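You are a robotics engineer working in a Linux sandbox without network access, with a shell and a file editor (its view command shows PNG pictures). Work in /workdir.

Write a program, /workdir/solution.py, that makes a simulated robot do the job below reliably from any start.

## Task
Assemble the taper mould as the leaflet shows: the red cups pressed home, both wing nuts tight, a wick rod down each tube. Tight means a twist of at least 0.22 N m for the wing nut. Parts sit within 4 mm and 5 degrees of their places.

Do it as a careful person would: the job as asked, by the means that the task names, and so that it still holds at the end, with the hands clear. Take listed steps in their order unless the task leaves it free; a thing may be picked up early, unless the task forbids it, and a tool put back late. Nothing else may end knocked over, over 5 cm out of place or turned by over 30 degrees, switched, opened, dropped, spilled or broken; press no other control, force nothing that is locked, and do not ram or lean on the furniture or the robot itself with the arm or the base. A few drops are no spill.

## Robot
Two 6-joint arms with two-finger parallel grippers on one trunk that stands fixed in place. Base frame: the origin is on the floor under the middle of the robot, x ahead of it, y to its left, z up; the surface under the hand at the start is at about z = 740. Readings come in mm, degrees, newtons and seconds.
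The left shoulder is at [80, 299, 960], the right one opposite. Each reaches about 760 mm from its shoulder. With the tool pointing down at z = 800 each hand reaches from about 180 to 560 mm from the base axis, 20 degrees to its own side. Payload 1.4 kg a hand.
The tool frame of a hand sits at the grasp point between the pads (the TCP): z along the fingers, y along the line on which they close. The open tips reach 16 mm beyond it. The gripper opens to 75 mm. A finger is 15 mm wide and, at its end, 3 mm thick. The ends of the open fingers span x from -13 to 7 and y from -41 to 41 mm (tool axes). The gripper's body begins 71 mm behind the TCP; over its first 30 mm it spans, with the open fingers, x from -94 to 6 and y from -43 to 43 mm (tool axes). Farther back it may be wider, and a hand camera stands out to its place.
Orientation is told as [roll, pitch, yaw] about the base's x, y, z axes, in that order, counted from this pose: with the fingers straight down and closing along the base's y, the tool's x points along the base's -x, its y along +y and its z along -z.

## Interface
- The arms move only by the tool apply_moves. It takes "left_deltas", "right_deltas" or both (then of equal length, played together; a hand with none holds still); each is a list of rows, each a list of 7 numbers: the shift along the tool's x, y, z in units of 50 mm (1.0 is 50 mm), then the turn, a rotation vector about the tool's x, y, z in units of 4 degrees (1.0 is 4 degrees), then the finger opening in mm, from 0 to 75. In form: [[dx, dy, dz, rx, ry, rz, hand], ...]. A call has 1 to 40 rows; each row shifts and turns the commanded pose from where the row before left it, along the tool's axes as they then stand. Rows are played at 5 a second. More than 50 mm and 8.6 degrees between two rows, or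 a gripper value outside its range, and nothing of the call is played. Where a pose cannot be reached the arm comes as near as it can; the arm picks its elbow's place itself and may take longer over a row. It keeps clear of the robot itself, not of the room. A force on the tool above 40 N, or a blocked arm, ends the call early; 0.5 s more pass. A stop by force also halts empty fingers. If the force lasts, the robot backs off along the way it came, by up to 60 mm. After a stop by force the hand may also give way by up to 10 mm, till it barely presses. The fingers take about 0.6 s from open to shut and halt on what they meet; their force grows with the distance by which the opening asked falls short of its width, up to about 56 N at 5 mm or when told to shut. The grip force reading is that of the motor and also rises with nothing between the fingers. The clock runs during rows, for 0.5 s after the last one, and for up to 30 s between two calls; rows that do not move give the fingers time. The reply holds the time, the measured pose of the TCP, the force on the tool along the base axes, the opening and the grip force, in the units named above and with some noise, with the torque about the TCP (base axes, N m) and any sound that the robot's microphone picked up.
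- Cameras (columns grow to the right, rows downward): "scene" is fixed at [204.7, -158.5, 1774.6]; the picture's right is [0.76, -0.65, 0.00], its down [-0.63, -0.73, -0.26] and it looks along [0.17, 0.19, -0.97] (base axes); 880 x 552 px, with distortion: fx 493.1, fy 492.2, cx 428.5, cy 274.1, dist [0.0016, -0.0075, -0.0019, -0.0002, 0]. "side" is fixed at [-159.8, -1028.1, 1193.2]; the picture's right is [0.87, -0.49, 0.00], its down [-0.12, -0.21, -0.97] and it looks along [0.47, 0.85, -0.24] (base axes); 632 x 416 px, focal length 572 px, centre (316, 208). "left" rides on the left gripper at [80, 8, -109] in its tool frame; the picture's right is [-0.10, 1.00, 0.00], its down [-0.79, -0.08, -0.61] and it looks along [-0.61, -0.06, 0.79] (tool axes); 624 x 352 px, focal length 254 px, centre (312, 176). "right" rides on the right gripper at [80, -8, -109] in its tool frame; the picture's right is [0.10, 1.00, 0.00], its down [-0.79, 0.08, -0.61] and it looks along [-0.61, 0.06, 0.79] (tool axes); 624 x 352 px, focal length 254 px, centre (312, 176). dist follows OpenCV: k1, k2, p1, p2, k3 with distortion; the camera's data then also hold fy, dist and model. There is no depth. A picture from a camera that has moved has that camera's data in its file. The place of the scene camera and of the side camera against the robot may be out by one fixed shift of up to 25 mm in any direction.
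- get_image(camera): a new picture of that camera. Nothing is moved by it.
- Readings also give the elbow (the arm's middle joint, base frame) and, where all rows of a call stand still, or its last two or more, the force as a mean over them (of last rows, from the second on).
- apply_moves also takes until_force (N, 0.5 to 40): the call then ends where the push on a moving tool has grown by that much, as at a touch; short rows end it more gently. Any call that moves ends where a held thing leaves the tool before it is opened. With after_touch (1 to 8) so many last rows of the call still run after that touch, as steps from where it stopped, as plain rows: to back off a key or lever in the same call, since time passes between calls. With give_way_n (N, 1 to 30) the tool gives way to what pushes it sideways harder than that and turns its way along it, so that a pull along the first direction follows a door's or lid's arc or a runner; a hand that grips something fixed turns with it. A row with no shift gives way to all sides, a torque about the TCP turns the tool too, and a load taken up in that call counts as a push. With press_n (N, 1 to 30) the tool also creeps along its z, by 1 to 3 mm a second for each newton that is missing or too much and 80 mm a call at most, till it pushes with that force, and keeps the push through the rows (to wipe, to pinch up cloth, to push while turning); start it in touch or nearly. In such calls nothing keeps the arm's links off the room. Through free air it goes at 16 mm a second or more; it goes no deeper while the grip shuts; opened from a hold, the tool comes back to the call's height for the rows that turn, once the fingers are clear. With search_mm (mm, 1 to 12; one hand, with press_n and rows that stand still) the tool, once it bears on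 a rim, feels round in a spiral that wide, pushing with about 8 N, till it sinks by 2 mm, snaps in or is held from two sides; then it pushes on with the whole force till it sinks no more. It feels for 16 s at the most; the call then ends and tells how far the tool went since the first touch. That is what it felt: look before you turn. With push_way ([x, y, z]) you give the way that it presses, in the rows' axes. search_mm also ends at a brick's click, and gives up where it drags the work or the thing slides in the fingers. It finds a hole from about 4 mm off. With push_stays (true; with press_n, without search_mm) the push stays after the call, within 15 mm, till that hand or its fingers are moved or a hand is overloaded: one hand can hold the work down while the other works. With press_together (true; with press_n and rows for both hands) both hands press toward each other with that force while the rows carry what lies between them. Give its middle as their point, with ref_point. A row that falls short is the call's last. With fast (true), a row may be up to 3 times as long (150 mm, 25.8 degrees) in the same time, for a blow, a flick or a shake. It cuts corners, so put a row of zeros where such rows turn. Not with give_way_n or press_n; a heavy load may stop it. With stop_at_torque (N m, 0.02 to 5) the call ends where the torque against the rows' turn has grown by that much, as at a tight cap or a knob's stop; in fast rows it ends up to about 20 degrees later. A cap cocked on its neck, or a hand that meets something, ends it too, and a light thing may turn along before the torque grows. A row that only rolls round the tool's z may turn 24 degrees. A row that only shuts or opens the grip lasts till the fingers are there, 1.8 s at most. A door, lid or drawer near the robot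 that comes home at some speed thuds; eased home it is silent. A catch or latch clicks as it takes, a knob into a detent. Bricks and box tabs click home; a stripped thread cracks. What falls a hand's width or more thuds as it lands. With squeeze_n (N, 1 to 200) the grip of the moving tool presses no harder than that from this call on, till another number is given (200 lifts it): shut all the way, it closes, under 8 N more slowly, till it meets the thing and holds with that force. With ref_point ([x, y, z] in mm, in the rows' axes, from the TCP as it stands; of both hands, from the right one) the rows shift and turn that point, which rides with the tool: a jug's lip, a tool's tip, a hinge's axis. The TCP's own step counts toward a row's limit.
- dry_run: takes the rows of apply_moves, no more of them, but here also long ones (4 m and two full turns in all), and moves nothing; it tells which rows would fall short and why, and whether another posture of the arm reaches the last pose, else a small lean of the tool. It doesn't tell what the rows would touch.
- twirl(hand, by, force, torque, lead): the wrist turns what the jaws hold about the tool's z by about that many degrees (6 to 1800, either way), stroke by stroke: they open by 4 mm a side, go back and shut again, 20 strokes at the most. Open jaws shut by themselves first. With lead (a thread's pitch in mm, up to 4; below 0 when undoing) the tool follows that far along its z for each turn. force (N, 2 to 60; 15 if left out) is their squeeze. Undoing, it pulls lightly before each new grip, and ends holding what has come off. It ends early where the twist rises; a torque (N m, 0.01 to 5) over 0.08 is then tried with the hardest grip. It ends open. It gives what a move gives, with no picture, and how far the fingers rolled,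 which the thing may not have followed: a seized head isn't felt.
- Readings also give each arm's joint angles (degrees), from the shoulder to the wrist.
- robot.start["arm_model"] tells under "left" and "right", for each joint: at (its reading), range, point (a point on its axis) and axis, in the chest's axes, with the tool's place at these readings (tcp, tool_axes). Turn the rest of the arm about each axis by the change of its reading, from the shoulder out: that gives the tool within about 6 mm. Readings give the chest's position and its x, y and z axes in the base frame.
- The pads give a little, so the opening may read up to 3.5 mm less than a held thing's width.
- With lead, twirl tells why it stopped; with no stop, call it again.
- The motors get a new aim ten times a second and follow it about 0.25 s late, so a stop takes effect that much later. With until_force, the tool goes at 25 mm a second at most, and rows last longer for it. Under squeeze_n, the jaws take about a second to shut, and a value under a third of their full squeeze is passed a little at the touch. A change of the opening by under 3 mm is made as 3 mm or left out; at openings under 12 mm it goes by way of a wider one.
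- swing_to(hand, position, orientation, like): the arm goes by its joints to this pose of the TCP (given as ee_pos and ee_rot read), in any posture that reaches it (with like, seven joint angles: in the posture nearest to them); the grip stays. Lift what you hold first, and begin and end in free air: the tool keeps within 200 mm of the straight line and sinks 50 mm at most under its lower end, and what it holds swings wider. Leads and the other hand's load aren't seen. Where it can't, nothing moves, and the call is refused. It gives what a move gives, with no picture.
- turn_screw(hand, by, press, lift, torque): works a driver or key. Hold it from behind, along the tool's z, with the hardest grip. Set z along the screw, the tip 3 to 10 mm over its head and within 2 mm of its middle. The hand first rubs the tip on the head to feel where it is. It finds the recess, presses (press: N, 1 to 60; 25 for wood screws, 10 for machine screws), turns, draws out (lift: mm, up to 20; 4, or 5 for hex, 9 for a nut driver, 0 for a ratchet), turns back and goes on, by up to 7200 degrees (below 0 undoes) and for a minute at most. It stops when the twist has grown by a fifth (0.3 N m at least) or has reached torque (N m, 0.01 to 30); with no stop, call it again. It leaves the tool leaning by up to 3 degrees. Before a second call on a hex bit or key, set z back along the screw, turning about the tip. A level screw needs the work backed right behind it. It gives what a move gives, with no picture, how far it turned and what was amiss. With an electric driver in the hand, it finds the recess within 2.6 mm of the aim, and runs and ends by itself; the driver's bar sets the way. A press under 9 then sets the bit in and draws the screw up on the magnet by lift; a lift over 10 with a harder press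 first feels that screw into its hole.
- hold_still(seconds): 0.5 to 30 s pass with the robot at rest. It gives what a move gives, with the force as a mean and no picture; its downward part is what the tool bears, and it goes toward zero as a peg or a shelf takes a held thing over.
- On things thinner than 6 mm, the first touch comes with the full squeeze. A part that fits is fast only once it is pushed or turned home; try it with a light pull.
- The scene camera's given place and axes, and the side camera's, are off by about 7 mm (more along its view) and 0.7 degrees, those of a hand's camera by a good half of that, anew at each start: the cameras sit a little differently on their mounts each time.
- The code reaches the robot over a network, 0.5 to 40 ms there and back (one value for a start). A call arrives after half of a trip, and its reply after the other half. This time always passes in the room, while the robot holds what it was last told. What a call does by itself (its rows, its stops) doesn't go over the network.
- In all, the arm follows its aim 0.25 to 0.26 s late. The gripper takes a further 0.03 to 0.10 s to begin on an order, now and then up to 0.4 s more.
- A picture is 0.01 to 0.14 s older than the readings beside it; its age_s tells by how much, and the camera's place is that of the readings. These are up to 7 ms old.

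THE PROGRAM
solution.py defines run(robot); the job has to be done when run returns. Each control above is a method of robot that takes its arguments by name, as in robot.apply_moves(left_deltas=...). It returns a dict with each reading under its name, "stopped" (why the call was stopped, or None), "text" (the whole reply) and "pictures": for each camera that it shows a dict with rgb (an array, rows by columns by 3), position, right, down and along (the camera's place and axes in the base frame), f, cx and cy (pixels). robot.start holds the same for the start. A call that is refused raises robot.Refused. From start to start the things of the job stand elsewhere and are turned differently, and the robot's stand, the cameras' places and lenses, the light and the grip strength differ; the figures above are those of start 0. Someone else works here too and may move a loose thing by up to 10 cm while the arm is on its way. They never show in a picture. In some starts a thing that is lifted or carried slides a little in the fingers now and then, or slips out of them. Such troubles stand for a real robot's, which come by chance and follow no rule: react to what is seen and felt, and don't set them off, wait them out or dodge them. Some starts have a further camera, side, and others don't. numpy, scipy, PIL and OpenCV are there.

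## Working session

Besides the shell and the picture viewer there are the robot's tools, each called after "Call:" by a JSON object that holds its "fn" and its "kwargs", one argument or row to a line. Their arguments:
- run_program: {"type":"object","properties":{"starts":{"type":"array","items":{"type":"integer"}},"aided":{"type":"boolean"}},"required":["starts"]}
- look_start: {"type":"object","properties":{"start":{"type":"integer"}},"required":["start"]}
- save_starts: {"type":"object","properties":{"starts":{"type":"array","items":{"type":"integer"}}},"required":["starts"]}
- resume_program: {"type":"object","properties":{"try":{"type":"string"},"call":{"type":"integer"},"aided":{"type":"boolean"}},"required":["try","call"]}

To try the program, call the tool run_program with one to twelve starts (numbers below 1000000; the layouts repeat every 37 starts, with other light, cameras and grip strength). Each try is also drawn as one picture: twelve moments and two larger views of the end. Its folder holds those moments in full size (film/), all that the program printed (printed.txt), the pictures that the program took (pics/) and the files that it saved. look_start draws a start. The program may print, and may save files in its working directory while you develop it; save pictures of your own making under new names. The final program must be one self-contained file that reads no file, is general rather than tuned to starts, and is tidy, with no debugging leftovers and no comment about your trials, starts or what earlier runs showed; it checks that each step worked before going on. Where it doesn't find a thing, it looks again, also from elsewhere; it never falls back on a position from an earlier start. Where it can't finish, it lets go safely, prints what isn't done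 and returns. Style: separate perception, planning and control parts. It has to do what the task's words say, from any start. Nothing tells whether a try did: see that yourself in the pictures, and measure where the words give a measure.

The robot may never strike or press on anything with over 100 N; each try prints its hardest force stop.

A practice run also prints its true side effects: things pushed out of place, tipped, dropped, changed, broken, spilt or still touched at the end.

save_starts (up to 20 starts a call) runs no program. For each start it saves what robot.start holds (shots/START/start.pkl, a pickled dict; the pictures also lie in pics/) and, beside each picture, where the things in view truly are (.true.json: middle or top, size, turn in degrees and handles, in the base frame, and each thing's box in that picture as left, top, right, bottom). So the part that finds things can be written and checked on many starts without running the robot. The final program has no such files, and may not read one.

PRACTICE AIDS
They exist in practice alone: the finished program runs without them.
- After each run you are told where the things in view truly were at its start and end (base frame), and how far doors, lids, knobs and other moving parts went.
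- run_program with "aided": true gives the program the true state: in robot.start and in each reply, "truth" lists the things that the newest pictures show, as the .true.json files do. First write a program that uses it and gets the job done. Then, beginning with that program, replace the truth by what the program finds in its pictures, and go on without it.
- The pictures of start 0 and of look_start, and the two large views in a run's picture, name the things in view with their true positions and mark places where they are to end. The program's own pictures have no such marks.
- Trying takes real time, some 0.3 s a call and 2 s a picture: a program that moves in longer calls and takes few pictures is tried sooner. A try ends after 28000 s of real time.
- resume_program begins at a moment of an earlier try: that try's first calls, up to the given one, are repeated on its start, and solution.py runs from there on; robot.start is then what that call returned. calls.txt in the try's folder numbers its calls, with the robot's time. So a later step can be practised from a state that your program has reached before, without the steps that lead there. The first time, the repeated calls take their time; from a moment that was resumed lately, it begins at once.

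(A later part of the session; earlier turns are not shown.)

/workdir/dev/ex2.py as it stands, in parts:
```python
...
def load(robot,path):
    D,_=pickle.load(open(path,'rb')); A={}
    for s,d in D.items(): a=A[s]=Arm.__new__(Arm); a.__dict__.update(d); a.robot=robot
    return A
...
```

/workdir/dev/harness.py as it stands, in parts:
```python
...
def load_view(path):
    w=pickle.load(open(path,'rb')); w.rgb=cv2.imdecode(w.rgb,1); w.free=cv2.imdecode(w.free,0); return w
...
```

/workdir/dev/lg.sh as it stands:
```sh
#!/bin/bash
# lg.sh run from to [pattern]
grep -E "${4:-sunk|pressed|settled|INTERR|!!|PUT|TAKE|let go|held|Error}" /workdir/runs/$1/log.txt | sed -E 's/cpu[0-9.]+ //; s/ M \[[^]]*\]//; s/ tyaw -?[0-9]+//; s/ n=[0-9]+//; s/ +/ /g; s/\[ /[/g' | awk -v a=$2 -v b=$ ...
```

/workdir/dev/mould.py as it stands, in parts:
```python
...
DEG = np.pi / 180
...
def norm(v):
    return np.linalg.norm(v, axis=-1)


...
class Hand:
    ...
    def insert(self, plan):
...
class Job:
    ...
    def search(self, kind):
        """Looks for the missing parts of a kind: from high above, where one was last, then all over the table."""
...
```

```bash
cd /workdir; W=230 dev/lg.sh 025_start118 205 324 "." | grep -v checkpoint | cut -c1-200
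```

```text
 207 391 settled [0.3 0.3 0.1] tcp [-2.5 27.9 871.3] sl 8 F [1. 0.4 -0.4] w 22.9 g 20
 208 391 look59 l 162/220 s1 m[-0.2 -0. 0.1] hf 43/64 s2 d[-0.5 0.2 1.2 -0.2 0.9 0. ] held tube [0.3 26.3 844.1] tilt 0 err [0.3 0.3 0.1] ttilt 0
 209 394 sunk [0.3 -0.6 0.8] tcp [-2.6 27. 859. ] sl 8 F [0.6 0. 0.8] w 22.9 g 21
 210 397 sunk [0.1 -0.3 3.1] tcp [-3. 27.3 853.4] sl 8 F [0.7 -0.6 -0.4] w 22.9 g 20
 211 397 look60 l 155/207 s2 m[0. 0.4 -0.3] hf 43/64 s1 d[-0.5 -0.4 0.5 0.1 0.6 -0. ] held tube [-0.1 25.7 826.1] tilt 0 err [-0.1 -0.3 0.1] ttilt 0
 212 398 let go tube [-0.1 25.7 826.1] tilt 0 err [-0.1 -0.3 0.1] ttilt 0 tcp [-3.3 27. 853.1] sl 8 F [-0.5 -0.4 -0.4] w 33.8 g 0
 214 400 look61 l 172/233 s2 m[-0.4 -0.2 -0.2]
 214 400 confirm tube yaw -30 ev 0.78 1.09 0.91 tube [0. 26. 826.] tilt 0 err [0. 0. 0.] ttilt 0
 214 400 planned 0.5
 214 400 TAKE left tube [-18.7 257. 793.6] tilt 0 err [0.3 -0. -0.4] ttilt 0 cost 0.5 slant 15 open 40
 216 404 look62 l 115/153 s1 m[0.1 -0.3 0. ]
 216 404 revised tube [-18.7 257. 793.6] tilt 0 err [0.3 0. -0.4] ttilt 0
 218 405 look63 l 89/114 s0 m[0. 0. 0.]
 218 405 revised tube [-18.7 257. 793.6] tilt 0 err [0.3 -0. -0.4] ttilt 0
 220 409 settled [0.2 0.6 1.2] tcp [-22.3 257.5 837.9] sl 15 F [-0.3 0. -0.5] w 39.8 g 0
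 221 413 sunk [2.2 0.7 1.9] tcp [-20.3 257.7 821.6] sl 16 F [-0.8 -0.3 -0.2] w 39.8 g 0
 222 415 took tcp [-20. 257.6 821.7] sl 16 F [-0.3 0.1 1.2] w 22.6 g 21
 223 415 look64 l 86/108 s0 m[0. -0.2 0.1] hf 61/62 s2 d[-0.8 -0.1 1.6 0.1 1. -0. ] held tube [-18.7 257.6 793.6] tilt 0 err [0.3 0.6 -0.4] ttilt 0
 224 417 PUT 1 cost 0.2 [0. -26. 826.] slant 16
 226 422 look65 l 110/177 s0 m[-0.1 0.1 -0. ] hf 2/64 s0 d[0.1 -0.1 0.1 -0.2 0. 0.1] held tube [7.3 -28.4 862.8] tilt 2 err [5.3 -3.4 24.8] ttilt 7
 230 431 settled [17.6 -11.1 13.2] tcp [12.1 -33.7 885. ] sl 20 F [1.7 -1.3 6.7] w 22.4 g 25
 234 433 LOOK FAILED
 238 442 settled [11.7 -8.8 12.1] tcp [7.1 -32.3 884.1] sl 19 F [1.3 -1.7 8.6] w 22.4 g 26
 242 444 LOOK FAILED
 243 448 sunk [16.3 -11. 19.8] tcp [10.2 -34.3 878.5] sl 20 F [3.4 -1.5 12.5] w 22.4 g 27
 244 457 stirred 2.0 21.2 tcp [-39.6 -6. 875.1] sl 6 F [-1.7 1.7 10.8] w 22.6 g 28
 245 460 sunk [-61.4 37.1 -25.6] tcp [-48.8 2.4 831.8] sl 2 F [-1.1 0.6 2.8] w 22.6 g 25
 246 462 sunk [-63.5 38.4 -24.7] tcp [-50.5 3.5 824.5] sl 2 F [-1.1 1.7 4.1] w 22.6 g 25
 247 462 look66 l 125/157 s4 m[-0.4 0.1 0.5] hf 4/64 s0 d[-0.1 0.1 0.1 -0.1 -0.1 0. ] held tube [-55.2 6.8 797. ] tilt 14 err [-31.2 18.8 -13. ] ttilt 84
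 247 462 INTERR Trying again: the tube has given way in the fingers.
 249 466 PUT 1 cost 0.2 [0. -26. 826.] slant 16
 251 468 look67 l 111/119 s20 m[1.2 -0.3 0.4] hf 5/64 s0 d[-0.1 -0. 0.3 0.1 1.2 -0. ] held tube [-137.2 51.6 822.6] tilt 37
 255 478 settled [-16.2 11.2 -14. ] tcp [-11.8 -19.8 857.8] sl 9 F [2.5 -1.1 -0.8] w 22.6 g 25
 256 478 look68 l 113/182 s11 m[0.8 0.5 -0.3] hf 4/64 s0 d[-0.2 0. -0.2 -0. -0.3 0. ] held tube [-12.9 -18.1 829.7] tilt 7
 260 487 settled [-1.5 0.5 2.3] tcp [-3.1 -26.8 874.4] sl 15 F [0.8 0.6 0.4] w 22.6 g 26
 261 487 look69 l 104/173 s8 m[0.8 0.5 -0. ] hf 5/64 s0 d[0.1 0. -0. -0. -0.4 0. ] held tube [-1.8 -26.6 846.3] tilt 2
 262 491 sunk [-6.8 3.8 1.6] tcp [-8.7 -23.5 860.7] sl 15 F [1.9 -1.9 -0.3] w 22.6 g 25
 263 494 sunk [-9.5 6.8 3.1] tcp [-11.4 -20.6 854.1] sl 15 F [0.7 0.1 0. ] w 22.6 g 25
 264 494 look70 l 105/146 s3 m[0.4 0.2 0.2] hf 6/64 s1 d[0.1 -0.3 -0. -0.5 -0.8 0.1] held tube [-9.9 -20.4 826. ] tilt 2
 265 496 !! heard: thud
 265 496 let go tube [-9.9 -20.4 826. ] tilt 2 tcp [-11.3 -21.6 853.8] sl 16 F [2. -0.8 -0.2] w 33.8 g 0
 267 497 look71 l 121/199 s22 m[1.5 0.3 0.4]
 267 497 confirm tube yaw -30 ev 1.00 0.05 0.12 tube [0. -26. 826.] tilt 0
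 267 497 LOSE tube [0. -26. 826.] tilt 0
 267 497 INTERR Trying again: the tube isn't in its place.
 269 501 planned 1.3
 269 501 TAKE left tube [133.1 291. 793.6] tilt 0 err [0.1 0. -0.4] ttilt 0 cost 1.3 slant 30 open 40
 271 505 look72 l 22/23 s0 m[0. -0. 0.]
 271 505 revised tube [133.3 291.5 793.1] tilt 0 err [0.3 0.5 -0.9] ttilt 0
 273 506 look73 l 15/15 s2 m[0. -0. 0.]
 273 506 revised tube [133.1 291.6 793.3] tilt 0 err [0.1 0.6 -0.7] ttilt 0
 276 513 settled [-26.9 17.5 36.8] tcp [102.3 308.6 872.3] sl 30 F [-1.9 -0.5 0.6] w 39.8 g 0
 277 519 sunk [-33.9 19.7 12.8] tcp [95.6 311.3 831.4] sl 28 F [1.9 0.4 -0.3] w 39.8 g 0
 279 522 LOSE tube [133.1 291.6 793.3] tilt 0 err [0.1 0.6 -0.7] ttilt 0
 279 522 INTERR Trying again: the fingers shut to 0.0 mm on the tube.
 281 526 planned 3.1
 281 526 TAKE left tube [-76.1 21.3 770.8] tilt 90 cost 3.1 slant 52 open 40
 283 530 LOSE tube [-76.1 21.3 770.8] tilt 90
 283 530 look74 l 162/220 s3 m[0.5 -0.1 -0.1]
 283 530 INTERR Trying again: the part isn't where it was.
 285 536 SEARCH tube
 287 541 searched tube missing False
 287 541 planned 1.3
 287 541 TAKE left tube [132.8 290.8 794. ] tilt 0 err [-0.2 -0.2 -0. ] ttilt 0 cost 1.3 slant 30 open 40
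 289 542 look75 l 12/12 s3 m[0. -0. 0.]
 289 542 revised tube [132. 291.7 793.6] tilt 0 err [-1. 0.7 -0.4] ttilt 0
 291 543 look76 l 10/11 s2 m[0. -0. 0.]
 291 543 revised tube [131.5 292.1 793.6] tilt 0 err [-1.5 1.1 -0.4] ttilt 0
 294 550 settled [-494.7 -30.6 91. ] tcp [-368.2 266.3 924.7] sl 48 F [0.6 0.5 -0.3] w 40.0 g 0
 296 552 sunk [-494.7 -30.7 108. ] tcp [-368.2 266.1 924.7] sl 48 F [0.6 -0.2 0. ] w 40.0 g 0
 298 555 LOSE tube [131.5 292.1 793.6] tilt 0 err [-1.5 1.1 -0.4] ttilt 0
 298 555 INTERR Trying again: the fingers shut to 0.0 mm on the tube.
 301 564 SEARCH tube
 303 568 searched tube missing False
 303 568 planned 1.3
 303 568 TAKE left tube [132.7 290.9 794. ] tilt 0 err [-0.3 -0.1 -0. ] ttilt 0 cost 1.3 slant 30 open 40
 305 569 look77 l 0/0 s0 m[-0. -0. 0.]
 305 569 revised tube [132.7 290.9 794. ] tilt 0 err [-0.3 -0.1 -0. ] ttilt 0
 308 571 look78 l 0/0 s0 m[-0. -0. 0.]
 308 571 revised tube [132.7 290.9 794. ] tilt 0 err [-0.3 -0.1 -0. ] ttilt 0
 309 573 INTERR Trying again: row 1 steps farther than a row can; nothing moved.
 312 577 planned 1.3
 312 577 TAKE left tube [132.7 290.9 794. ] tilt 0 err [-0.3 -0.1 -0. ] ttilt 0 cost 1.3 slant 30 open 40
 314 584 look79 l 121/142 s6 m[0.4 0.4 0.4]
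 314 584 revised tube [132.7 290.9 794. ] tilt 0 err [-0.3 -0.1 -0. ] ttilt 0
 316 591 look80 l 121/137 s3 m[0.3 -0.3 0.2]
 316 591 revised tube [132.7 290.9 794. ] tilt 0 err [-0.3 -0.1 -0. ] ttilt 0
 317 592 INTERR Trying again: row 1 steps farther than a row can; nothing moved.
 319 600 planned 1.3
 319 600 TAKE left tube [132.7 290.9 794. ] tilt 0 err [-0.3 -0.1 -0. ] ttilt 0 cost 1.3 slant 30 open 40
 321 603 look81 l 0/0 s0 m[-0. 0. 0.]
 321 603 revised tube [132.7 290.9 794. ] tilt 0 err [-0.3 -0.1 -0. ] ttilt 0
 323 606 !! stopped in row 11 (left hand): the force on the tool passed its limit at 40 N (the readings are from after the stop); the commanded pose is now the measured one
 323 606 INTERR Trying again: stopped in row 11 (left hand): the force on the tool passed its limit at 40 N (the readings are from after the stop); the commanded pose is now the measured one.
```

```bash
cd /workdir; cat dev/hv.py; python3 - <<'EOF'
import sys; sys.path.insert(0,'dev')
from harness import *
ims=[load_view(f'runs/025_start118/views/{n:03d}.pkl').rgb for n in (64,65,66,67)]
cv2.imwrite('tmp/a.png',np.vstack([np.hstack(ims[:2]),np.hstack(ims[2:])])[...,::-1])
import glob
for r in sorted(glob.glob('runs/025_*')):
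    rec=pickle.load(open(r+'/rec.pkl','rb')); b=np.array([x[5] for x in rec])/DEG
    print(r[-3:],np.percentile(abs(b),99,axis=0).round(2),abs(b).max(0).round(2))
EOF
grep -h "settled" runs/025_*/log.txt | sed -E 's/.*settled \[ *//; s/\].*//' | awk '{d=sqrt($1*$1+$2*$2+$3*$3); n[int(d)>9?10:int(d)]++} END{for(i=0;i<=10;i++)printf "%d:%d ",i,n[i]; print ""}'
grep -h -o "hf [0-9]*/[0-9]* .*held [a-z]*" runs/025_*/log.txt | awk '{split($2,a,"/"); k=$NF; s=int(10*a[1]/(a[2]+.001)); n[k","s]++; K[k]=1} END{for(k in K){printf "%s: ",k; for(i=0;i<10;i++)printf "%d ",n[k","i]; print ""}}'
```

```text
"""show held views: hv.py run n n n"""
from harness import *
def heldview(w,fit=True,scale=2):
    im=cv2.resize(w.rgb,None,fx=scale,fy=scale,interpolation=cv2.INTER_CUBIC)
    if w.hold:
        kind,grip=w.hold; c=copy.copy(w); c.camera=w.seat
        e=part_edges(c,kind,invert(grip)); e=e[~c.behind(e[:,0],bounds(finger_pieces(w.width)+HAND_BODY))]
        for a in ((c.project(e[:,0])+.5)*scale).astype(int): cv2.circle(im,tuple(a.tolist()),1,(0,255,255),-1)
    return im
def grid_sheet(ims,n,name='/workdir/tmp/a.png'):
    ims=list(ims)
    while len(ims)%n: ims.append(ims[0]*0)
    cv2.imwrite(name,np.vstack([np.hstack(ims[i:i+n]) for i in range(0,len(ims),n)])[...,::-1])
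if __name__=='__main__':
    ims=[]
    for a in sys.argv[1:]:
        if not a.isdigit(): run=a; continue
        w=load_view(f'/workdir/runs/{run}/views/{int(a):03d}.pkl'); im=heldview(w)[160:560,424:824].copy(); cv2.putText(im,a,(2,14),0,.5,(255,255,0)); ims.append(im)
    grid_sheet(ims,min(4,len(ims)))
111 [0.  0.4 0.5 0.4 0.1 0.6] [0.  0.4 0.5 0.4 0.1 0.6]
112 [0.  0.5 0.6 0.3 0.2 0.1] [0.  0.5 0.6 0.3 0.2 0.1]
113 [0.  0.3 0.6 0.6 0.1 0.6] [0.  0.3 0.6 0.6 0.1 0.6]
114 [0.  0.5 0.7 0.3 0.  0.1] [0.  0.5 0.7 0.3 0.  0.1]
117 [0.  1.  4.2 2.8 0.2 0.3] [0.  1.  4.2 2.8 0.2 0.3]
118 [  0.   62.4 259.5 373.5 355.6 316.1] [  0.   62.4 259.5 373.5 355.6 316.1]
119 [0.  0.4 0.1 0.1 0.2 0.1] [0.  0.4 0.1 0.1 0.2 0.1]
122 [0.  0.2 0.2 0.3 0.4 0.3] [0.  0.2 0.2 0.3 0.4 0.3]
124 [0.  0.6 0.5 0.2 0.  0.1] [0.  0.6 0.5 0.2 0.  0.1]
127 [0.  0.3 0.5 0.4 0.1 1. ] [0.  0.3 0.5 0.4 0.1 1. ]
145 [0.  0.1 0.3 0.2 0.1 0. ] [0.  0.1 0.3 0.2 0.1 0. ]
146 [0.  0.2 0.6 0.3 0.1 0.7] [0.  0.2 0.6 0.3 0.1 0.7]
0:147 1:189 2:96 3:51 4:25 5:14 6:7 7:1 8:1 9:0 10:7 
rod: 0 0 1 6 12 32 61 26 6 3 
nut: 0 0 0 1 3 0 14 9 29 72 
plate: 0 0 0 3 15 22 6 3 0 0 
tube: 8 5 6 11 16 20 23 25 42 70 
cup: 2 4 26 47 51 33 49 21 4 0 
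```

View /workdir/tmp/a.png

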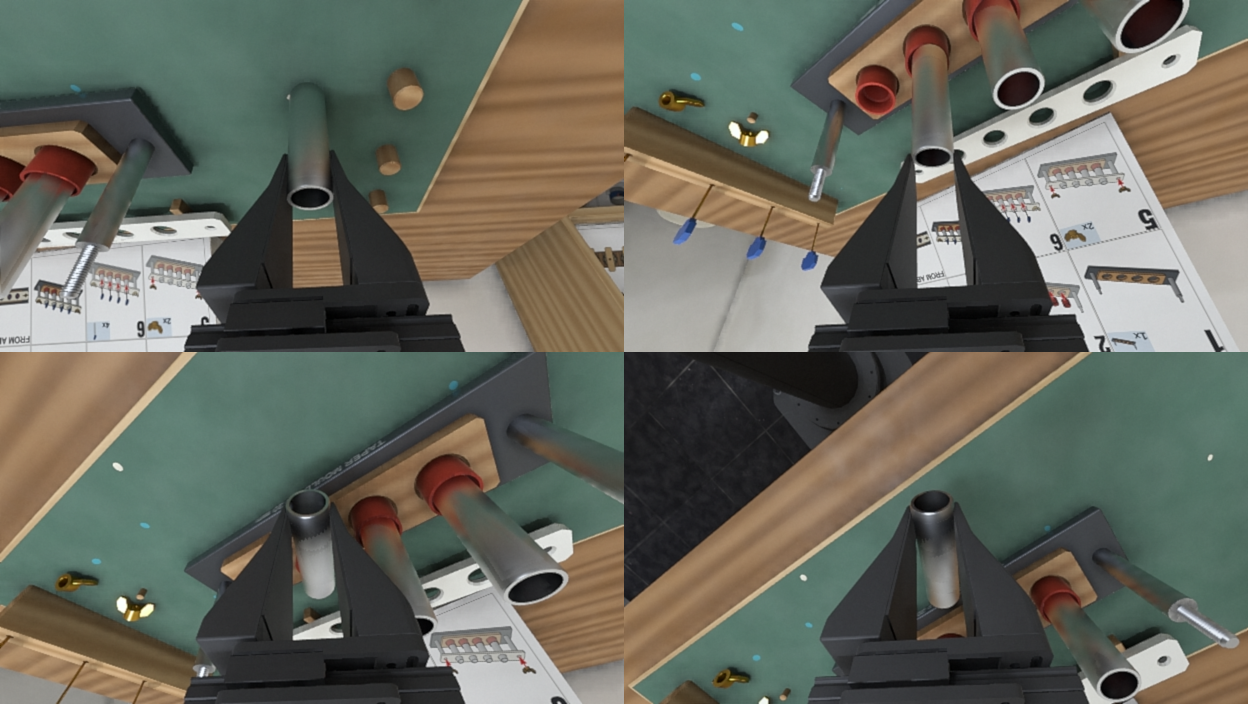

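```bash
cd /workdir; python3 - <<'EOF'
import re,glob,numpy as np
for r in sorted(glob.glob('runs/02[25]_*')):
    last=None
    for l in open(r+'/log.txt'):
        if 'TAKE' in l: last=None
        m=re.search(r'(look\d+).*hf (\d+/\d+).*held (\w+) \[.*?\] tilt (\d+)(?: err \[(.*?)\] ttilt (\d+))?',l)
        if m:
            e=np.array(m[5].split(),float) if m[5] else np.array([99,99,99.])
            big=np.linalg.norm(e)>3.5 or abs(int(m[4])-int(m[6]))>7
            if big and not last: print(r[5:8],r[-3:],l.split()[0],m[1],m[3],m[2],e,m[4],m[6])
            last=big
EOF
grep -c "left the tool" runs/025_*/log.txt | sed 's/.*start//;s/.log.txt//' | tr '\n' ' '
```

```text
022 112 116 look28 cup 68/112 [ 0.2  0.4 -1. ] 0 8
022 112 699 look126 rod 10/29 [-1.7 -2.  -2.5] 1 1
022 112 728 look128 rod 11/29 [-4.  -1.3 -1.5] 1 1
022 146 330 look86 nut 63/77 [-0.1  0.7  0.8] 94 120
025 111 92 look31 cup 5/86 [-0.2 -0.7  5.1] 1 1
025 111 602 look129 rod 14/33 [0.1 2.3 2.9] 1 2
025 112 267 look66 tube 36/64 [-1.2  1.5 -4.8] 1 5
025 113 600 look133 rod 13/32 [0.9 2.1 3.1] 1 4
025 114 109 look34 cup 32/111 [-0.6 -0.8  5.4] 0 0
025 114 119 look36 cup 69/108 [ 1.7 -2.2 -2.2] 0 1
025 114 480 look108 plate 30/56 [ 1.5  0.3 -4.6] 1 1
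025 114 692 look141 nut 28/71 [99. 99. 99.] 10 None
025 117 89 look27 cup 65/107 [ 4.6 -3.9 -3.2] 2 0
025 117 339 look90 nut 51/80 [-1.  -1.9  4.9] 129 118
025 118 226 look65 tube 2/64 [ 5.3 -3.4 24.8] 2 7
025 122 100 look32 cup 77/104 [ 2.9 -4.9 -5.5] 6 0
025 122 184 look53 tube 16/64 [ 1.  -1.3 22.7] 1 1
025 122 280 look72 tube 64/64 [-1.7 -0.7 -1.6] 3 180
025 127 253 look74 tube 64/64 [-1.3 -1.2 -3. ] 3 179
025 127 323 look91 nut 53/82 [-2.   1.3  2.6] 121 117
025 127 651 look138 rod 26/36 [-2.8  3.   0.4] 1 2
025 127 686 look147 rod 22/32 [ 3.8 -1.   0.3] 0 3
025 145 280 look82 plate 61/108 [1.1 3.8 0.8] 1 5
025 145 627 look141 rod 17/29 [-3.1  1.6  1.1] 1 2
025 145 719 look169 rod 28/42 [ 1.2 -7.5 -0.8] 11 2
025 145 1036 look223 rod 28/35 [ 3.6 -2.5  0.4] 0 2
025 146 107 look34 cup 79/107 [ 2.  -3.  -2.3] 7 0
111:2 112:0 113:2 114:6 117:0 118:0 119:0 122:0 124:0 127:4 145:2 146:8 
```

```bash
cd /workdir; P="TAKE|PUT|INTERR|!!|LOSE [ctrp]|SEARCH|LOOK FAILED|DONE|LOGERR|TURN|Error|Refused"; echo == 122; W=135 dev/lg.sh 025_start122 130 9999 "$P" | grep -v "!! stopped" | head -44; echo == 124;  W=135 dev/lg.sh 025_start124 250 9999 "$P" | head -14
```

```text
== 122
 134 243 !! heard: snap
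 137 246 TAKE left cup [-117.9 234.1 767.6] tilt 0 err [0.1 0.1 -0.4] ttilt 0 cost 0.5 slant 8 open 48
 141 251 LOSE cup [-117.8 233.9 767.6] tilt 0
 141 251 INTERR Trying again: the part isn't where it was.
 143 254 TAKE left cup [-112.1 203.9 767.9] tilt 0 cost 0.5 slant 8 open 48
 145 255 LOSE cup [-112.1 203.9 767.9] tilt 0
 145 255 INTERR Trying again: the part isn't where it was.
 148 263 TAKE right cup [-102.6 145.6 768. ] tilt 0 err [-0.6 0.6 -0. ] ttilt 0 cost 0.5 slant 8 open 48
 158 282 PUT 1 cost 0.3 [0. -26. 782.] slant 8
 167 297 !! heard: snap
 171 307 TAKE left tube [102. 359.8 793.6] tilt 0 err [-0. -0.2 -0.4] ttilt 0 cost 0.2 slant 0 open 40
 182 325 PUT 3 cost 0.0 [0. 78. 826.] slant 0
 206 404 INTERR Trying again: the tube doesn't go in.
 208 407 PUT 3 cost 0.0 [0. 78. 826.] slant 0
 226 435 LOOK FAILED
 229 438 TAKE left tube [165.8 275.8 793.7] tilt 0 err [-0.2 -0.2 -0.3] ttilt 0 cost 0.5 slant 15 open 40
 231 442 LOSE tube [165.8 275.8 793.7] tilt 0
 231 442 INTERR Trying again: the part isn't where it was.
 233 446 TAKE left tube [-170.4 430.2 752.2] tilt 90 err [0.6 0.2 0.2] ttilt 90 cost 3.4 slant 38 open 40
 244 468 PUT 1 cost 2.1 [0. -26. 826.] slant 51
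 266 526 TAKE left tube [-72.3 422.5 751.5] tilt 90 err [-1.3 -0.5 -0.5] ttilt 90 cost 4.9 slant 37 open 40
 277 549 PUT 0 cost 3.0 [0. -78. 826.] slant 52
 280 560 LOSE tube [204.4 319.4 751.4] tilt 90
 297 618 TAKE right tube [34.8 64.1 789. ] tilt 90 err [-2.2 4.1 0. ] ttilt 133 cost 4.5 slant 38 open 40
 307 638 LOSE tube [34.8 64.1 789. ] tilt 90 err [-1.2 3.1 -1. ] ttilt 134
 307 638 INTERR Trying again: the fingers shut to 0.0 mm on the tube.
 309 640 SEARCH tube
 314 657 TAKE right tube [30.4 67. 789. ] tilt 90 err [-5.6 6. -1. ] ttilt 134 cost 4.9 slant 40 open 40
 324 677 LOSE tube [30.8 67.1 788.9] tilt 90
 324 677 INTERR Trying again: the fingers shut to 0.0 mm on the tube.
 326 680 SEARCH tube
 330 691 INTERR Trying again: no way to take a tube.
 334 696 INTERR Trying again: no way to take a tube.
 338 705 INTERR Trying again: no way to take a tube.
 342 713 INTERR Trying again: no way to take a tube.
 346 721 INTERR Trying again: no way to take a tube.
 350 727 INTERR Trying again: no way to take a tube.
 354 732 INTERR Trying again: no way to take a tube.
 358 738 INTERR Trying again: no way to take a tube.
 362 746 INTERR Trying again: no way to take a tube.
 366 756 INTERR Trying again: no way to take a tube.
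 370 763 INTERR Trying again: no way to take a tube.
 374 770 INTERR Trying again: no way to take a tube.
 377 778 NOT DONE
== 124
 252 480 TAKE left tube [75.2 263.9 793.6] tilt 0 err [0.2 -0.1 -0.4] ttilt 0 cost 0.9 slant 23 open 40
 263 498 PUT 2 cost 0.4 [0. 26. 826.] slant 23
 286 553 INTERR Trying again: no way to take a tube.
 290 560 INTERR Trying again: no way to take a tube.
 295 575 INTERR Trying again: no way to take a tube.
 300 591 INTERR Trying again: no way to take a tube.
 305 607 INTERR Trying again: no way to take a tube.
 309 614 INTERR Trying again: no way to take a tube.
 313 622 INTERR Trying again: no way to take a tube.
 318 640 INTERR Trying again: no way to take a tube.
 323 658 INTERR Trying again: no way to take a tube.
 327 665 INTERR Trying again: no way to take a tube.
 332 683 INTERR Trying again: no way to take a tube.
 337 701 INTERR Trying again: no way to take a tube.
```

```bash
cd /workdir; P="TAKE|PUT|INTERR|!!|LOSE [rn]|SEARCH|LOOK FAILED|DONE|LOGERR|Error|Refused"; echo == 113; W=150 dev/lg.sh 025_start113 570 9999 "$P" | grep -v "INTERR.*stopped" | head -30; echo == 145;  W=150 dev/lg.sh 025_start145 600 9999 "$P" | grep -v "INTERR.*stopped" | head -64
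```

```text
== 113
 578 1355 !! stopped in row 8 (left hand): the torque grew by the amount asked; the commanded pose is now the measured one
 587 1368 TAKE right rod [-94.4 -319.5 810. ] tilt 2 err [0.6 -0.5 -0. ] ttilt 1 cost 2.8 slant 39 open 29
 597 1386 LOSE rod [-282.1 -429.6 742.7] tilt 90
 598 1388 PUT 2 cost 9.9 [0. 26. 874.] slant 35
 619 1436 TAKE left rod [0. 26. 827.7] tilt 0 err [0. 0. -0.3] ttilt 0 cost 1.1 slant 23 open 29
 628 1458 PUT 3 cost 0.5 [0. 78. 874.] slant 23
 647 1493 TAKE right rod [43.4 -319.7 809.9] tilt 1 err [-1.6 -0.7 -0.1] ttilt 1 cost 1.9 slant 30 open 29
 658 1513 PUT 2 cost 0.8 [0. 26. 874.] slant 31
 676 1544 TAKE right rod [-25. -322.2 810.3] tilt 3 err [1. -1.2 0.3] ttilt 1 cost 1.3 slant 26 open 29
 687 1564 PUT 1 cost 0.5 [0. -26. 874.] slant 23
 707 1606 TAKE right rod [115. -320.6 810. ] tilt 1 err [0. -1.6 0. ] ttilt 1 cost 2.1 slant 30 open 36
 718 1626 PUT 0 cost inf [0. -78. 874.] slant 30
 724 1637 !! heard: thud
 724 1637 TAKE right rod [15.2 -283.9 799.5] tilt 90 cost 43.6 slant 0 open 46
 726 1641 LOSE rod [15.2 -283.9 799.5] tilt 90
 726 1641 INTERR Trying again: the part isn't where it was.
 731 1648 LOSE rod [-117.6 -270.2 755.5] tilt 90
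 731 1648 INTERR Trying again: no way to take a wick rod.
 735 1656 INTERR Trying again: no way to take a wick rod.
 739 1661 INTERR Trying again: no way to take a wick rod.
 743 1666 INTERR Trying again: no way to take a wick rod.
 747 1675 INTERR Trying again: no way to take a wick rod.
 751 1681 INTERR Trying again: no way to take a wick rod.
 755 1687 INTERR Trying again: no way to take a wick rod.
 759 1699 INTERR Trying again: no way to take a wick rod.
 763 1708 INTERR Trying again: no way to take a wick rod.
 767 1716 INTERR Trying again: no way to take a wick rod.
 771 1726 INTERR Trying again: no way to take a wick rod.
 775 1731 INTERR Trying again: no way to take a wick rod.
 779 1735 INTERR Trying again: no way to take a wick rod.
== 145
 614 1415 TAKE right rod [-24.4 -319.5 810.1] tilt 2 err [-0.4 0.5 0.1] ttilt 1 cost 12.5 slant 39 open 29
 625 1438 PUT 0 cost 10.9 [0. -78. 874.] slant 37
 627 1443 LOSE rod [141.2 -327.9 755.8] tilt 90
 639 1470 SEARCH wick rod
 646 1484 LOOK FAILED
 681 1590 TAKE left rod [0. -78. 827.7] tilt 0 err [0. 0. -0.3] ttilt 0 cost 2.3 slant 38 open 29
 690 1611 PUT 3 cost 1.2 [0. 78. 874.] slant 38
 709 1645 TAKE right rod [49. -327.8 809.6] tilt 11 err [5. -7.8 -0.4] ttilt 1 cost 4.7 slant 44 open 29
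 720 1666 PUT 2 cost 2.7 [0. 26. 874.] slant 53
 742 1740 INTERR Trying again: the wick rod doesn't go in.
 745 1744 PUT 2 cost 2.7 [0. 26. 874.] slant 53
 767 1813 INTERR Trying again: the wick rod doesn't go in.
 769 1816 PUT 1 cost 11.3 [0. -26. 874.] slant 61
 793 1895 INTERR Trying again: the wick rod doesn't go in.
 795 1898 PUT 1 cost 11.3 [0. -26. 874.] slant 61
 817 1966 INTERR Trying again: the wick rod doesn't go in.
 819 1969 PUT 1 cost 11.3 [0. -26. 874.] slant 61
 843 2049 INTERR Trying again: the wick rod doesn't go in.
 845 2052 PUT 1 cost 11.3 [0. -26. 874.] slant 61
 867 2121 INTERR Trying again: the wick rod doesn't go in.
 869 2123 PUT 1 cost 11.3 [0. -26. 874.] slant 61
 886 2184 INTERR Trying again: the wick rod doesn't go in.
 888 2186 PUT 1 cost 11.3 [0. -26. 874.] slant 61
 910 2255 INTERR Trying again: the wick rod doesn't go in.
 912 2258 PUT 1 cost 11.3 [0. -26. 874.] slant 61
 927 2313 INTERR Trying again: the wick rod doesn't go in.
 929 2316 PUT 1 cost 11.3 [0. -26. 874.] slant 61
 951 2384 INTERR Trying again: the wick rod doesn't go in.
 953 2387 PUT 1 cost 11.3 [0. -26. 874.] slant 61
 975 2438 LOSE rod [0. -26. 827.7] tilt 0
 975 2438 INTERR Trying again: the wick rod isn't in its place.
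 977 2440 SEARCH wick rod
 998 2495 LOSE rod [116.1 -320. 808.8] tilt 4 err [2.1 -0. -1.2] ttilt 1
1018 2552 TAKE right rod [115.2 -319.9 809.6] tilt 2 err [1.2 0.1 -0.4] ttilt 1 cost 5.3 slant 52 open 36
1029 2573 PUT 2 cost 2.6 [0. 26. 874.] slant 53
1054 2623 LOOK FAILED
1054 2623 INTERR Trying again: no way to take a wick rod.
1058 2629 INTERR Trying again: no way to take a wick rod.
1062 2634 INTERR Trying again: no way to take a wick rod.
1066 2640 INTERR Trying again: no way to take a wick rod.
1069 2648 NOT DONE
```

```bash
cd /workdir; W=200 dev/lg.sh 025_start113 707 724 "." | grep -v checkp; echo; W=200 dev/lg.sh 025_start145 709 745 "." | grep -v checkp; cd dev; python3 hv.py 025_start113 $(grep -E "^ 7(1[5-9]|2[0-3]) .*look" ../runs/025_start113/log.txt | grep -o "look[0-9]*" | sed s/look// | head -2) 025_start145 167 168 169 170 171 172
```

```text
 707 1606 look160 r 117/135 s15 m[0.2 -1.1 0.2]
 707 1606 confirm wick rod yaw 179 ev 1.00 0.97 0.89 rod [0. -26. 827.7] tilt 0 err [0. 0. -0.3] ttilt 0
 707 1606 planned 2.1
 707 1606 TAKE right rod [115. -320.6 810. ] tilt 1 err [0. -1.6 0. ] ttilt 1 cost 2.1 slant 30 open 36
 709 1609 look161 r 14/18 s1 m[0. 0. 0.]
 709 1609 revised rod [112.5 -319.4 809.1] tilt 5 err [-2.5 -0.4 -0.9] ttilt 1
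 711 1610 look162 r 37/39 s2 m[0. 0. 0.]
 711 1610 revised rod [114.5 -321.2 808.9] tilt 2 err [-0.5 -2.2 -1.1] ttilt 1
 714 1617 settled [-0.1 -0.5 -2.4] tcp [113.4 -315.4 878.9] sl 30 F [-3.6 0.3 -0.3] w 35.3 g 0
 715 1620 sunk [0. 0.6 -0.2] tcp [113.5 -314.4 864.2] sl 30 F [1.3 0. 0.2] w 35.3 g 0
 716 1624 took tcp [114.5 -314.2 863.5] sl 30 F [0.7 0.6 -0.1] w 5.8 g 19
 717 1624 look163 r 13/32 s1 m[0. 0. 0.] hf 15/28 s1 d[0.5 0.5 0.1 0.6 -0.5 -0.1] held rod [116.2 -320.3 808.8] tilt 2 err [1.2 -1.3 -1.2] ttilt 2
 718 1626 PUT 0 cost inf [0. -78. 874.] slant 30
 720 1629 look164 r 107/118 s4 m[0.2 -0.4 0.4] hf 18/29 s1 d[0.6 0.6 -0. 0.4 0. -0.4] held rod [13.1 -255.2 860.7] tilt 1 err [2.1 0.8 -1.3] ttilt 1
 721 1631 settled [-2.3 3.3 1.4] tcp [6.7 -250.9 876.1] sl 31 F [0.8 0.5 -0.3] w 5.8 g 19
 722 1634 sunk [0.2 -0.1 1. ] tcp [9.3 -254.3 863.2] sl 31 F [-0.1 0.4 1.4] w 5.8 g 19
 723 1636 let go rod [15.6 -256.4 808.6] tilt 2 err [5.6 -2.4 -1.4] ttilt 7 tcp [9.1 -253.7 863.2] sl 31 F [0. -0.4 1.2] w 15.5 g 0
 724 1637 !! heard: thud
 724 1637 planned 43.6
 724 1637 TAKE right rod [15.2 -283.9 799.5] tilt 90 cost 43.6 slant 0 open 46

 709 1645 TAKE right rod [49. -327.8 809.6] tilt 11 err [5. -7.8 -0.4] ttilt 1 cost 4.7 slant 44 open 29
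 711 1650 look167 r 259/322 s16 m[0.8 -0.4 -0.2]
 711 1650 revised rod [49. -328.2 809.6] tilt 11 err [5. -8.2 -0.4] ttilt 1
 713 1652 look168 r 338/388 s5 m[0.1 0.6 -0. ]
 713 1652 revised rod [49. -328.3 809.6] tilt 11 err [5. -8.3 -0.4] ttilt 1
 716 1658 settled [-1.3 -0. -3.6] tcp [42.3 -325.7 876.3] sl 43 F [-1.1 -0.5 -0.1] w 28.9 g 0
 717 1661 sunk [1.6 -0.9 3.3] tcp [45. -326.6 866.2] sl 43 F [-0.2 0.4 -0.2] w 28.9 g 0
 718 1664 took tcp [40.6 -324.2 866.5] sl 44 F [0.8 0.6 1.3] w 5.9 g 23
 719 1664 look169 r 304/351 s3 m[0.1 0.3 -0. ] hf 28/42 s3 d[0.8 0.6 0.5 -0.9 0.3 0.2] held rod [45.2 -327.5 809.2] tilt 11 err [1.2 -7.5 -0.8] ttilt 2
 720 1666 PUT 2 cost 2.7 [0. 26. 874.] slant 53
 722 1672 look170 r 0/0 s0 m[0. -0. 0.] hf 14/36 s0 d[0.3 -0.2 0.1 0.3 0.1 -0.2] held rod [-7.6 35.6 940.9] tilt 2 err [-19.6 0.6 2.9] ttilt 17
 726 1681 settled [0.7 -1.2 0.1] tcp [-9.7 26.9 987.6] sl 54 F [-0.6 -1.1 -0.3] w 5.0 g 17
 727 1681 look171 r 0/0 s0 m[0. -0. 0.] hf 13/36 s0 d[0.4 -0.1 0.1 0.5 0. -0. ] held rod [-0.9 25.8 930.7] tilt 2 err [-17.9 -0.2 3.7] ttilt 17
 731 1690 settled [-0.5 -0.7 0. ] tcp [-10.4 27.5 987.6] sl 54 F [-2.5 -3.4 -1. ] w 5.0 g 17
 732 1690 look172 r 0/3 s0 m[0. -0. 0.] hf 14/36 s0 d[0.3 -0.2 0.1 0.5 0. -0.1] held rod [-1.8 26.4 930.7] tilt 2 err [-18.8 0.4 2.7] ttilt 17
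 733 1693 sunk [1. -1.1 3.4] tcp [-9.1 27.4 976. ] sl 54 F [-1.5 -1.2 -1.5] w 5.0 g 17
 734 1698 sunk [10.5 9.4 14.8] tcp [-2.5 34.6 896.1] sl 56 F [0. -0.3 1. ] w 5.1 g 18
 735 1706 stirred 2.0 11.2 tcp [-2.7 30.1 895.8] sl 54 F [1.4 0.2 0.9] w 5.1 g 16
 736 1708 sunk [12.9 7.5 12.9] tcp [0.1 33.1 894.2] sl 55 F [0.7 1.1 3.4] w 5.1 g 17
 737 1717 stirred 3.0 10.8 tcp [-2.4 30.4 895.5] sl 54 F [0.1 0.1 1. ] w 5.1 g 18
 738 1719 sunk [12. 7.6 12.7] tcp [-0.1 33. 894.1] sl 55 F [0.6 1.1 2.6] w 5.1 g 18
 739 1727 stirred 4.5 10.9 tcp [-2.8 30. 895.6] sl 54 F [1.7 1.2 1.7] w 5.1 g 17
 740 1730 sunk [10.7 7.5 12.9] tcp [-0.9 32.8 894.3] sl 55 F [-0.4 0. 1.1] w 5.1 g 18
 741 1738 stirred 6.0 10.6 tcp [-3.1 31.5 895.3] sl 54 F [0.1 -1.1 1.2] w 5.1 g 17
 742 1740 sunk [10.3 8.5 12.9] tcp [-1.2 33.7 894.4] sl 55 F [0.6 -0.2 2.2] w 5.1 g 17
 742 1740 INTERR Trying again: the wick rod doesn't go in.
 745 1744 PUT 2 cost 2.7 [0. 26. 874.] slant 53
```

View /workdir/tmp/a.png

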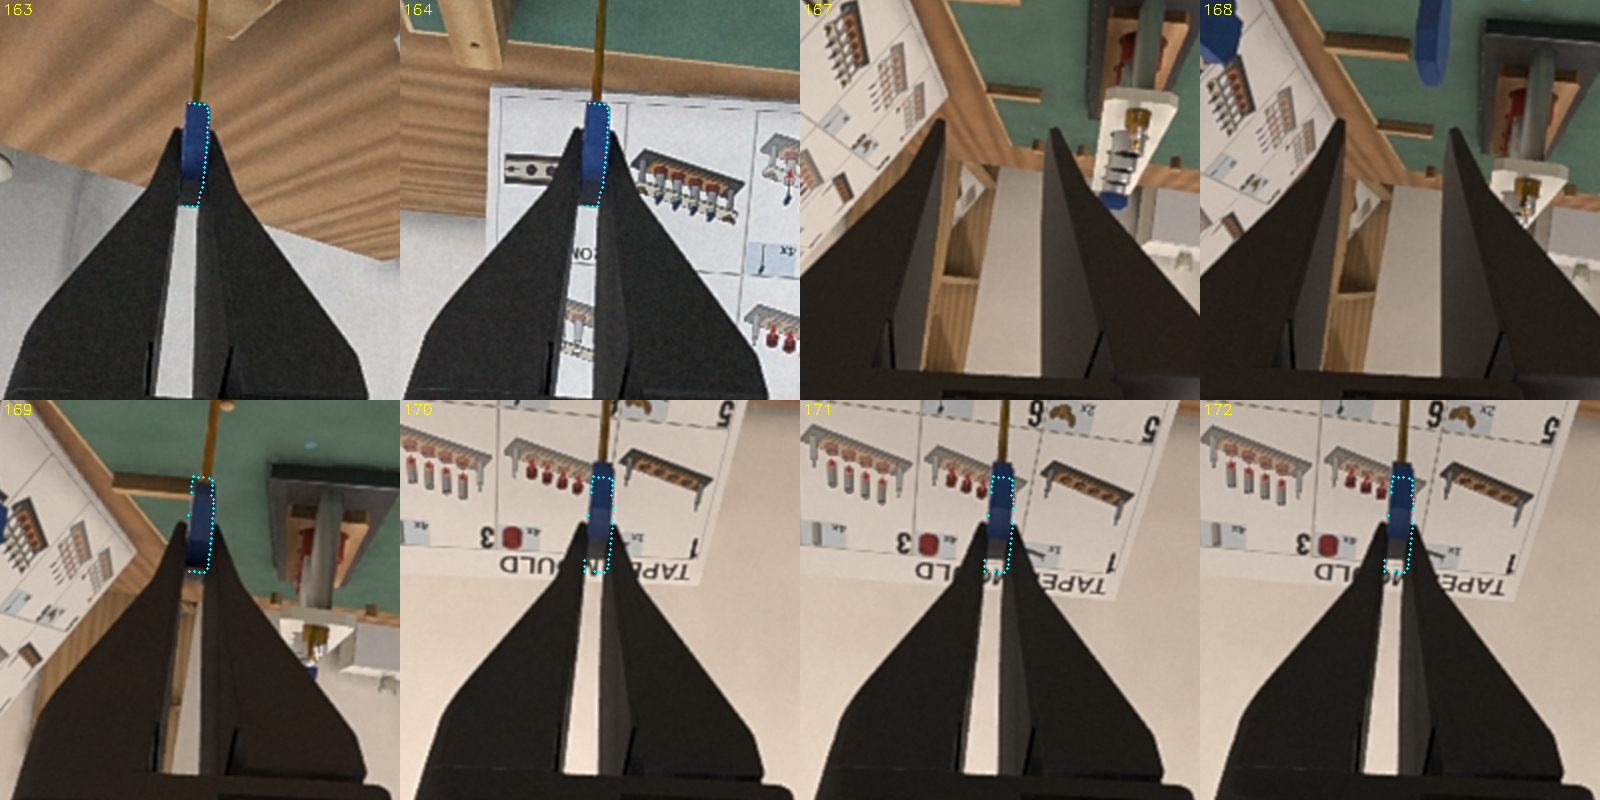

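```bash
cd /workdir; python3 - <<'EOF'
import re,glob
for r in sorted(glob.glob('runs/02[25]_*')):
    o=[];n=0
    for l in open(r+'/log.txt'):
        if 'TAKE' in l: k=l.split()[4]; side=l.split()[3][0]
        if ' took ' in l: t0=int(l.split()[1]); n+=1
        if '!!' in l and 'left the tool' in l: o.append(f'{k}#{n}({side},+{int(l.split()[1])-t0}s)')
        if 'LOOK FAILED' in l: o.append('F'+l.split()[0])
        if "isn't where" in l: o.append('m:'+k)
    print(r[5:8],r[-3:],n,' '.join(o))
EOF
W=200 dev/lg.sh 025_start114 139 206 "." | grep -v checkp | grep -E "FAILED|pushed|sunk|settled|!!|let go|took" | cut -c1-140 | head -40
```

```text
022 111 3 
022 112 19 F79 m:nut F672 F681 F711 F716 F725 m:rod
022 113 8 cup#0(r,+-1623s) tube#7(r,+123s) m:tube m:tube m:tube m:tube m:tube m:tube m:tube m:tube m:tube m:tube
022 117 2 
022 122 30 F73 cup#3(l,+2s) m:tube
022 127 7 m:tube m:tube m:tube m:tube m:tube m:tube m:tube m:tube m:tube m:tube m:tube
022 132 20 nut#11(r,+2s) m:nut F565 F574
022 146 16 nut#12(r,+2s) m:nut
025 111 22 nut#14(r,+2s) F585 F594
025 112 13 F73 m:nut m:nut m:nut
025 113 22 nut#11(r,+9s) m:nut m:rod
025 114 18 m:cup F144 F152 F158 F165 cup#6(r,+3s) m:nut nut#17(r,+7s) nut#18(l,+1s) m:nut
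025 117 19 m:nut
025 118 8 F234 F242 m:tube
025 119 15 F99 F144 m:nut
025 122 7 m:cup m:cup F226 m:tube
025 124 9 F113 F118 F127
025 127 21 m:cup m:cup nut#14(r,+1s) F639 F648 rod#18(l,+58s)
025 145 21 m:nut F566 F575 rod#17(l,+9s) F646 F1054
025 146 22 cup#4(r,+8s) tube#9(l,+3s) nut#11(r,+65s) nut#12(r,+2s) m:nut m:nut F630
 144 260 LOOK FAILED
 148 269 settled [0.7 -0.2 1. ] tcp [-11.5 25.7 809.3] sl 53 F [-0.8 0.2 0.1] w 31.2 g 9
 152 271 LOOK FAILED
 154 275 settled [-0.5 -0.2 -0.3] tcp [-12.5 25.8 808. ] sl 53 F [-0.4 0.5 -0.3] w 31.2 g 9
 158 277 LOOK FAILED
 159 281 sunk [0.3 -0.5 7.8] tcp [-12. 25.3 800.9] sl 54 F [-4.1 3. 3.7] w 31.2 g 9
 161 291 sunk [-0.8 -0.7 2.6] tcp [-13. 24.9 795.9] sl 53 F [-1.7 1.2 1.4] w 31.2 g 9
 165 293 LOOK FAILED
 166 294 let go cup [-0.9 25.1 784.6] tilt 1 err [-0.9 -0.9 1.6] ttilt 0 tcp [-12.4 25.6 795.9] sl 53 F [-0.4 1.1 0.2] w 42.3 g 0
 174 314 settled [-0. 0. 1.7] tcp [-2.4 22. 813.5] sl 22 F [-0.7 0.2 0.2] w 48.0 g 0
 175 318 sunk [1. 1.9 2.1] tcp [-1.5 23.8 793.9] sl 23 F [0.7 0.7 1.8] w 48.0 g 0
 176 320 took tcp [-2.9 24.8 793.6] sl 23 F [0.4 1.3 2. ] w 31.5 g 10
 178 323 pushed 22 tcp [-3. 24.6 793.5] sl 23 F [-2.1 0. -0.1] w 30.9 g 40
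 179 326 pushed 28 tcp [-2.4 24.3 793.4] sl 23 F [-1.2 -1.3 1.5] w 30.9 g 39
 180 328 pushed 33 tcp [-0.6 22. 793.6] sl 23 F [-0.1 -0.6 2.7] w 30.9 g 40
 181 330 !! stopped in row 7 (right hand): the arm was blocked (hand on something outside); the commanded pose is now the measured one
 190 345 settled [0.4 -0.6 -2.2] tcp [-1.8 24.4 806.4] sl 23 F [0.1 0.7 0.1] w 30.9 g 40
 195 353 settled [-0.7 1. 1.1] tcp [-2.9 25.9 809.7] sl 23 F [0.7 0.5 -0.2] w 30.9 g 40
 197 357 sunk [4. 2.8 8.4] tcp [1.2 27.4 802. ] sl 24 F [-0.9 -0.7 0.8] w 30.9 g 40
 199 368 sunk [-0.4 0.3 1.6] tcp [-2.7 25.3 795.2] sl 23 F [0.7 -0.7 0.1] w 30.9 g 40
 202 371 pushed 22 tcp [-2.8 24.8 793.2] sl 23 F [-0.5 -1.1 0.9] w 30.9 g 40
 203 374 pushed 28 tcp [-3. 25.3 793.1] sl 23 F [-1. -0.5 1.1] w 30.9 g 39
 204 376 pushed 33 tcp [-2.6 24.7 793.5] sl 23 F [-1.4 -0.9 1.3] w 30.9 g 40
 205 378 !! stopped in row 7 (right hand): the arm was blocked (hand on something outside); the commanded pose is now the measured one
```

```bash
cd /workdir; python3 - <<'EOF'
import re,glob
for r in sorted(glob.glob('runs/025_*')):
    o=[];snap=False
    for l in open(r+'/log.txt'):
        if 'TAKE' in l: side=l.split()[3][0]
        if 'snap' in l: snap=True
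        if 'blocked' in l and '!!' in l: o.append('B')
        m=re.search(r'pushed ([\d.]+) tcp \[(.*?)\] sl (\d+)',l)
        if m and snap: o.append(f'{side}{m[1]}/{m[3]}'); snap=False
    print(r[-3:],' '.join(o))
EOF
ls dev/*.py | tr '\n' ' '; W=200 dev/lg.sh 025_start114 250 260 "pushed|sunk|!!"
```

```text
111 l22/0 l33/0 r28/1 l22/8
112 l28/8 l28/15 l28/22 l22/30 l22/22
113 r22/0 l22/0 l33/8 l28/16
114 r28/8 l22/16 l22/30 B B r22/23 r28/15
117 r22/7 l22/31 l22/22 r28/1
118 l28/1 l28/7 l33/15 l28/23 B
119 r22/0 l22/0 r33/1 l28/7 l22/31
122 r28/0 r28/0 B l22/24 r28/7
124 l22/15 l28/23 r22/7 r22/15
127 l22/0 l28/0 l33/8 l22/23
145 l22/1 l28/7 l28/15 l22/30
146 r22/0 l28/1 l22/8 r22/8
dev/build.py dev/cv.py dev/d.py dev/data.py dev/e1.py dev/e2.py dev/e3.py dev/e4.py dev/e5.py dev/ed.py dev/ex.py dev/ex2.py dev/full.py dev/harness.py dev/hv.py dev/kin0.py dev/lose.py dev/mould.py dev/pl.py dev/plot.py dev/r1.py dev/r2.py dev/r3.py dev/rect.py dev/t1.py dev/t10.py dev/t11.py dev/t12.py dev/t13.py dev/t14.py dev/t15.py dev/t16.py dev/t17.py dev/t2.py dev/t20.py dev/t21.py dev/t22.py dev/t23.py dev/t24.py dev/t25.py dev/t26.py dev/t27.py dev/t28.py dev/t29.py dev/t3.py dev/t30.py dev/t31.py dev/t32.py dev/t33.py dev/t34.py dev/t35.py dev/t36.py dev/t37.py dev/t4.py dev/t5.py dev/t6.py dev/t7.py dev/t8.py dev/t9.py dev/vis0.py dev/viz.py  253 461 sunk [3.7 2.1 8.2] tcp [0. 24.8 803.1] sl 24 F [-0.9 0. 1.1] w 31.5 g 8
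 255 472 sunk [1.1 1.2 3.1] tcp [-2.3 24. 798.1] sl 23 F [0.9 0.6 0.5] w 31.5 g 8
 258 476 !! heard: snap
 258 476 pushed 22 tcp [-2.1 23.9 794.2] sl 23 F [-1.4 -1.4 -1.1] w 30.9 g 40
```

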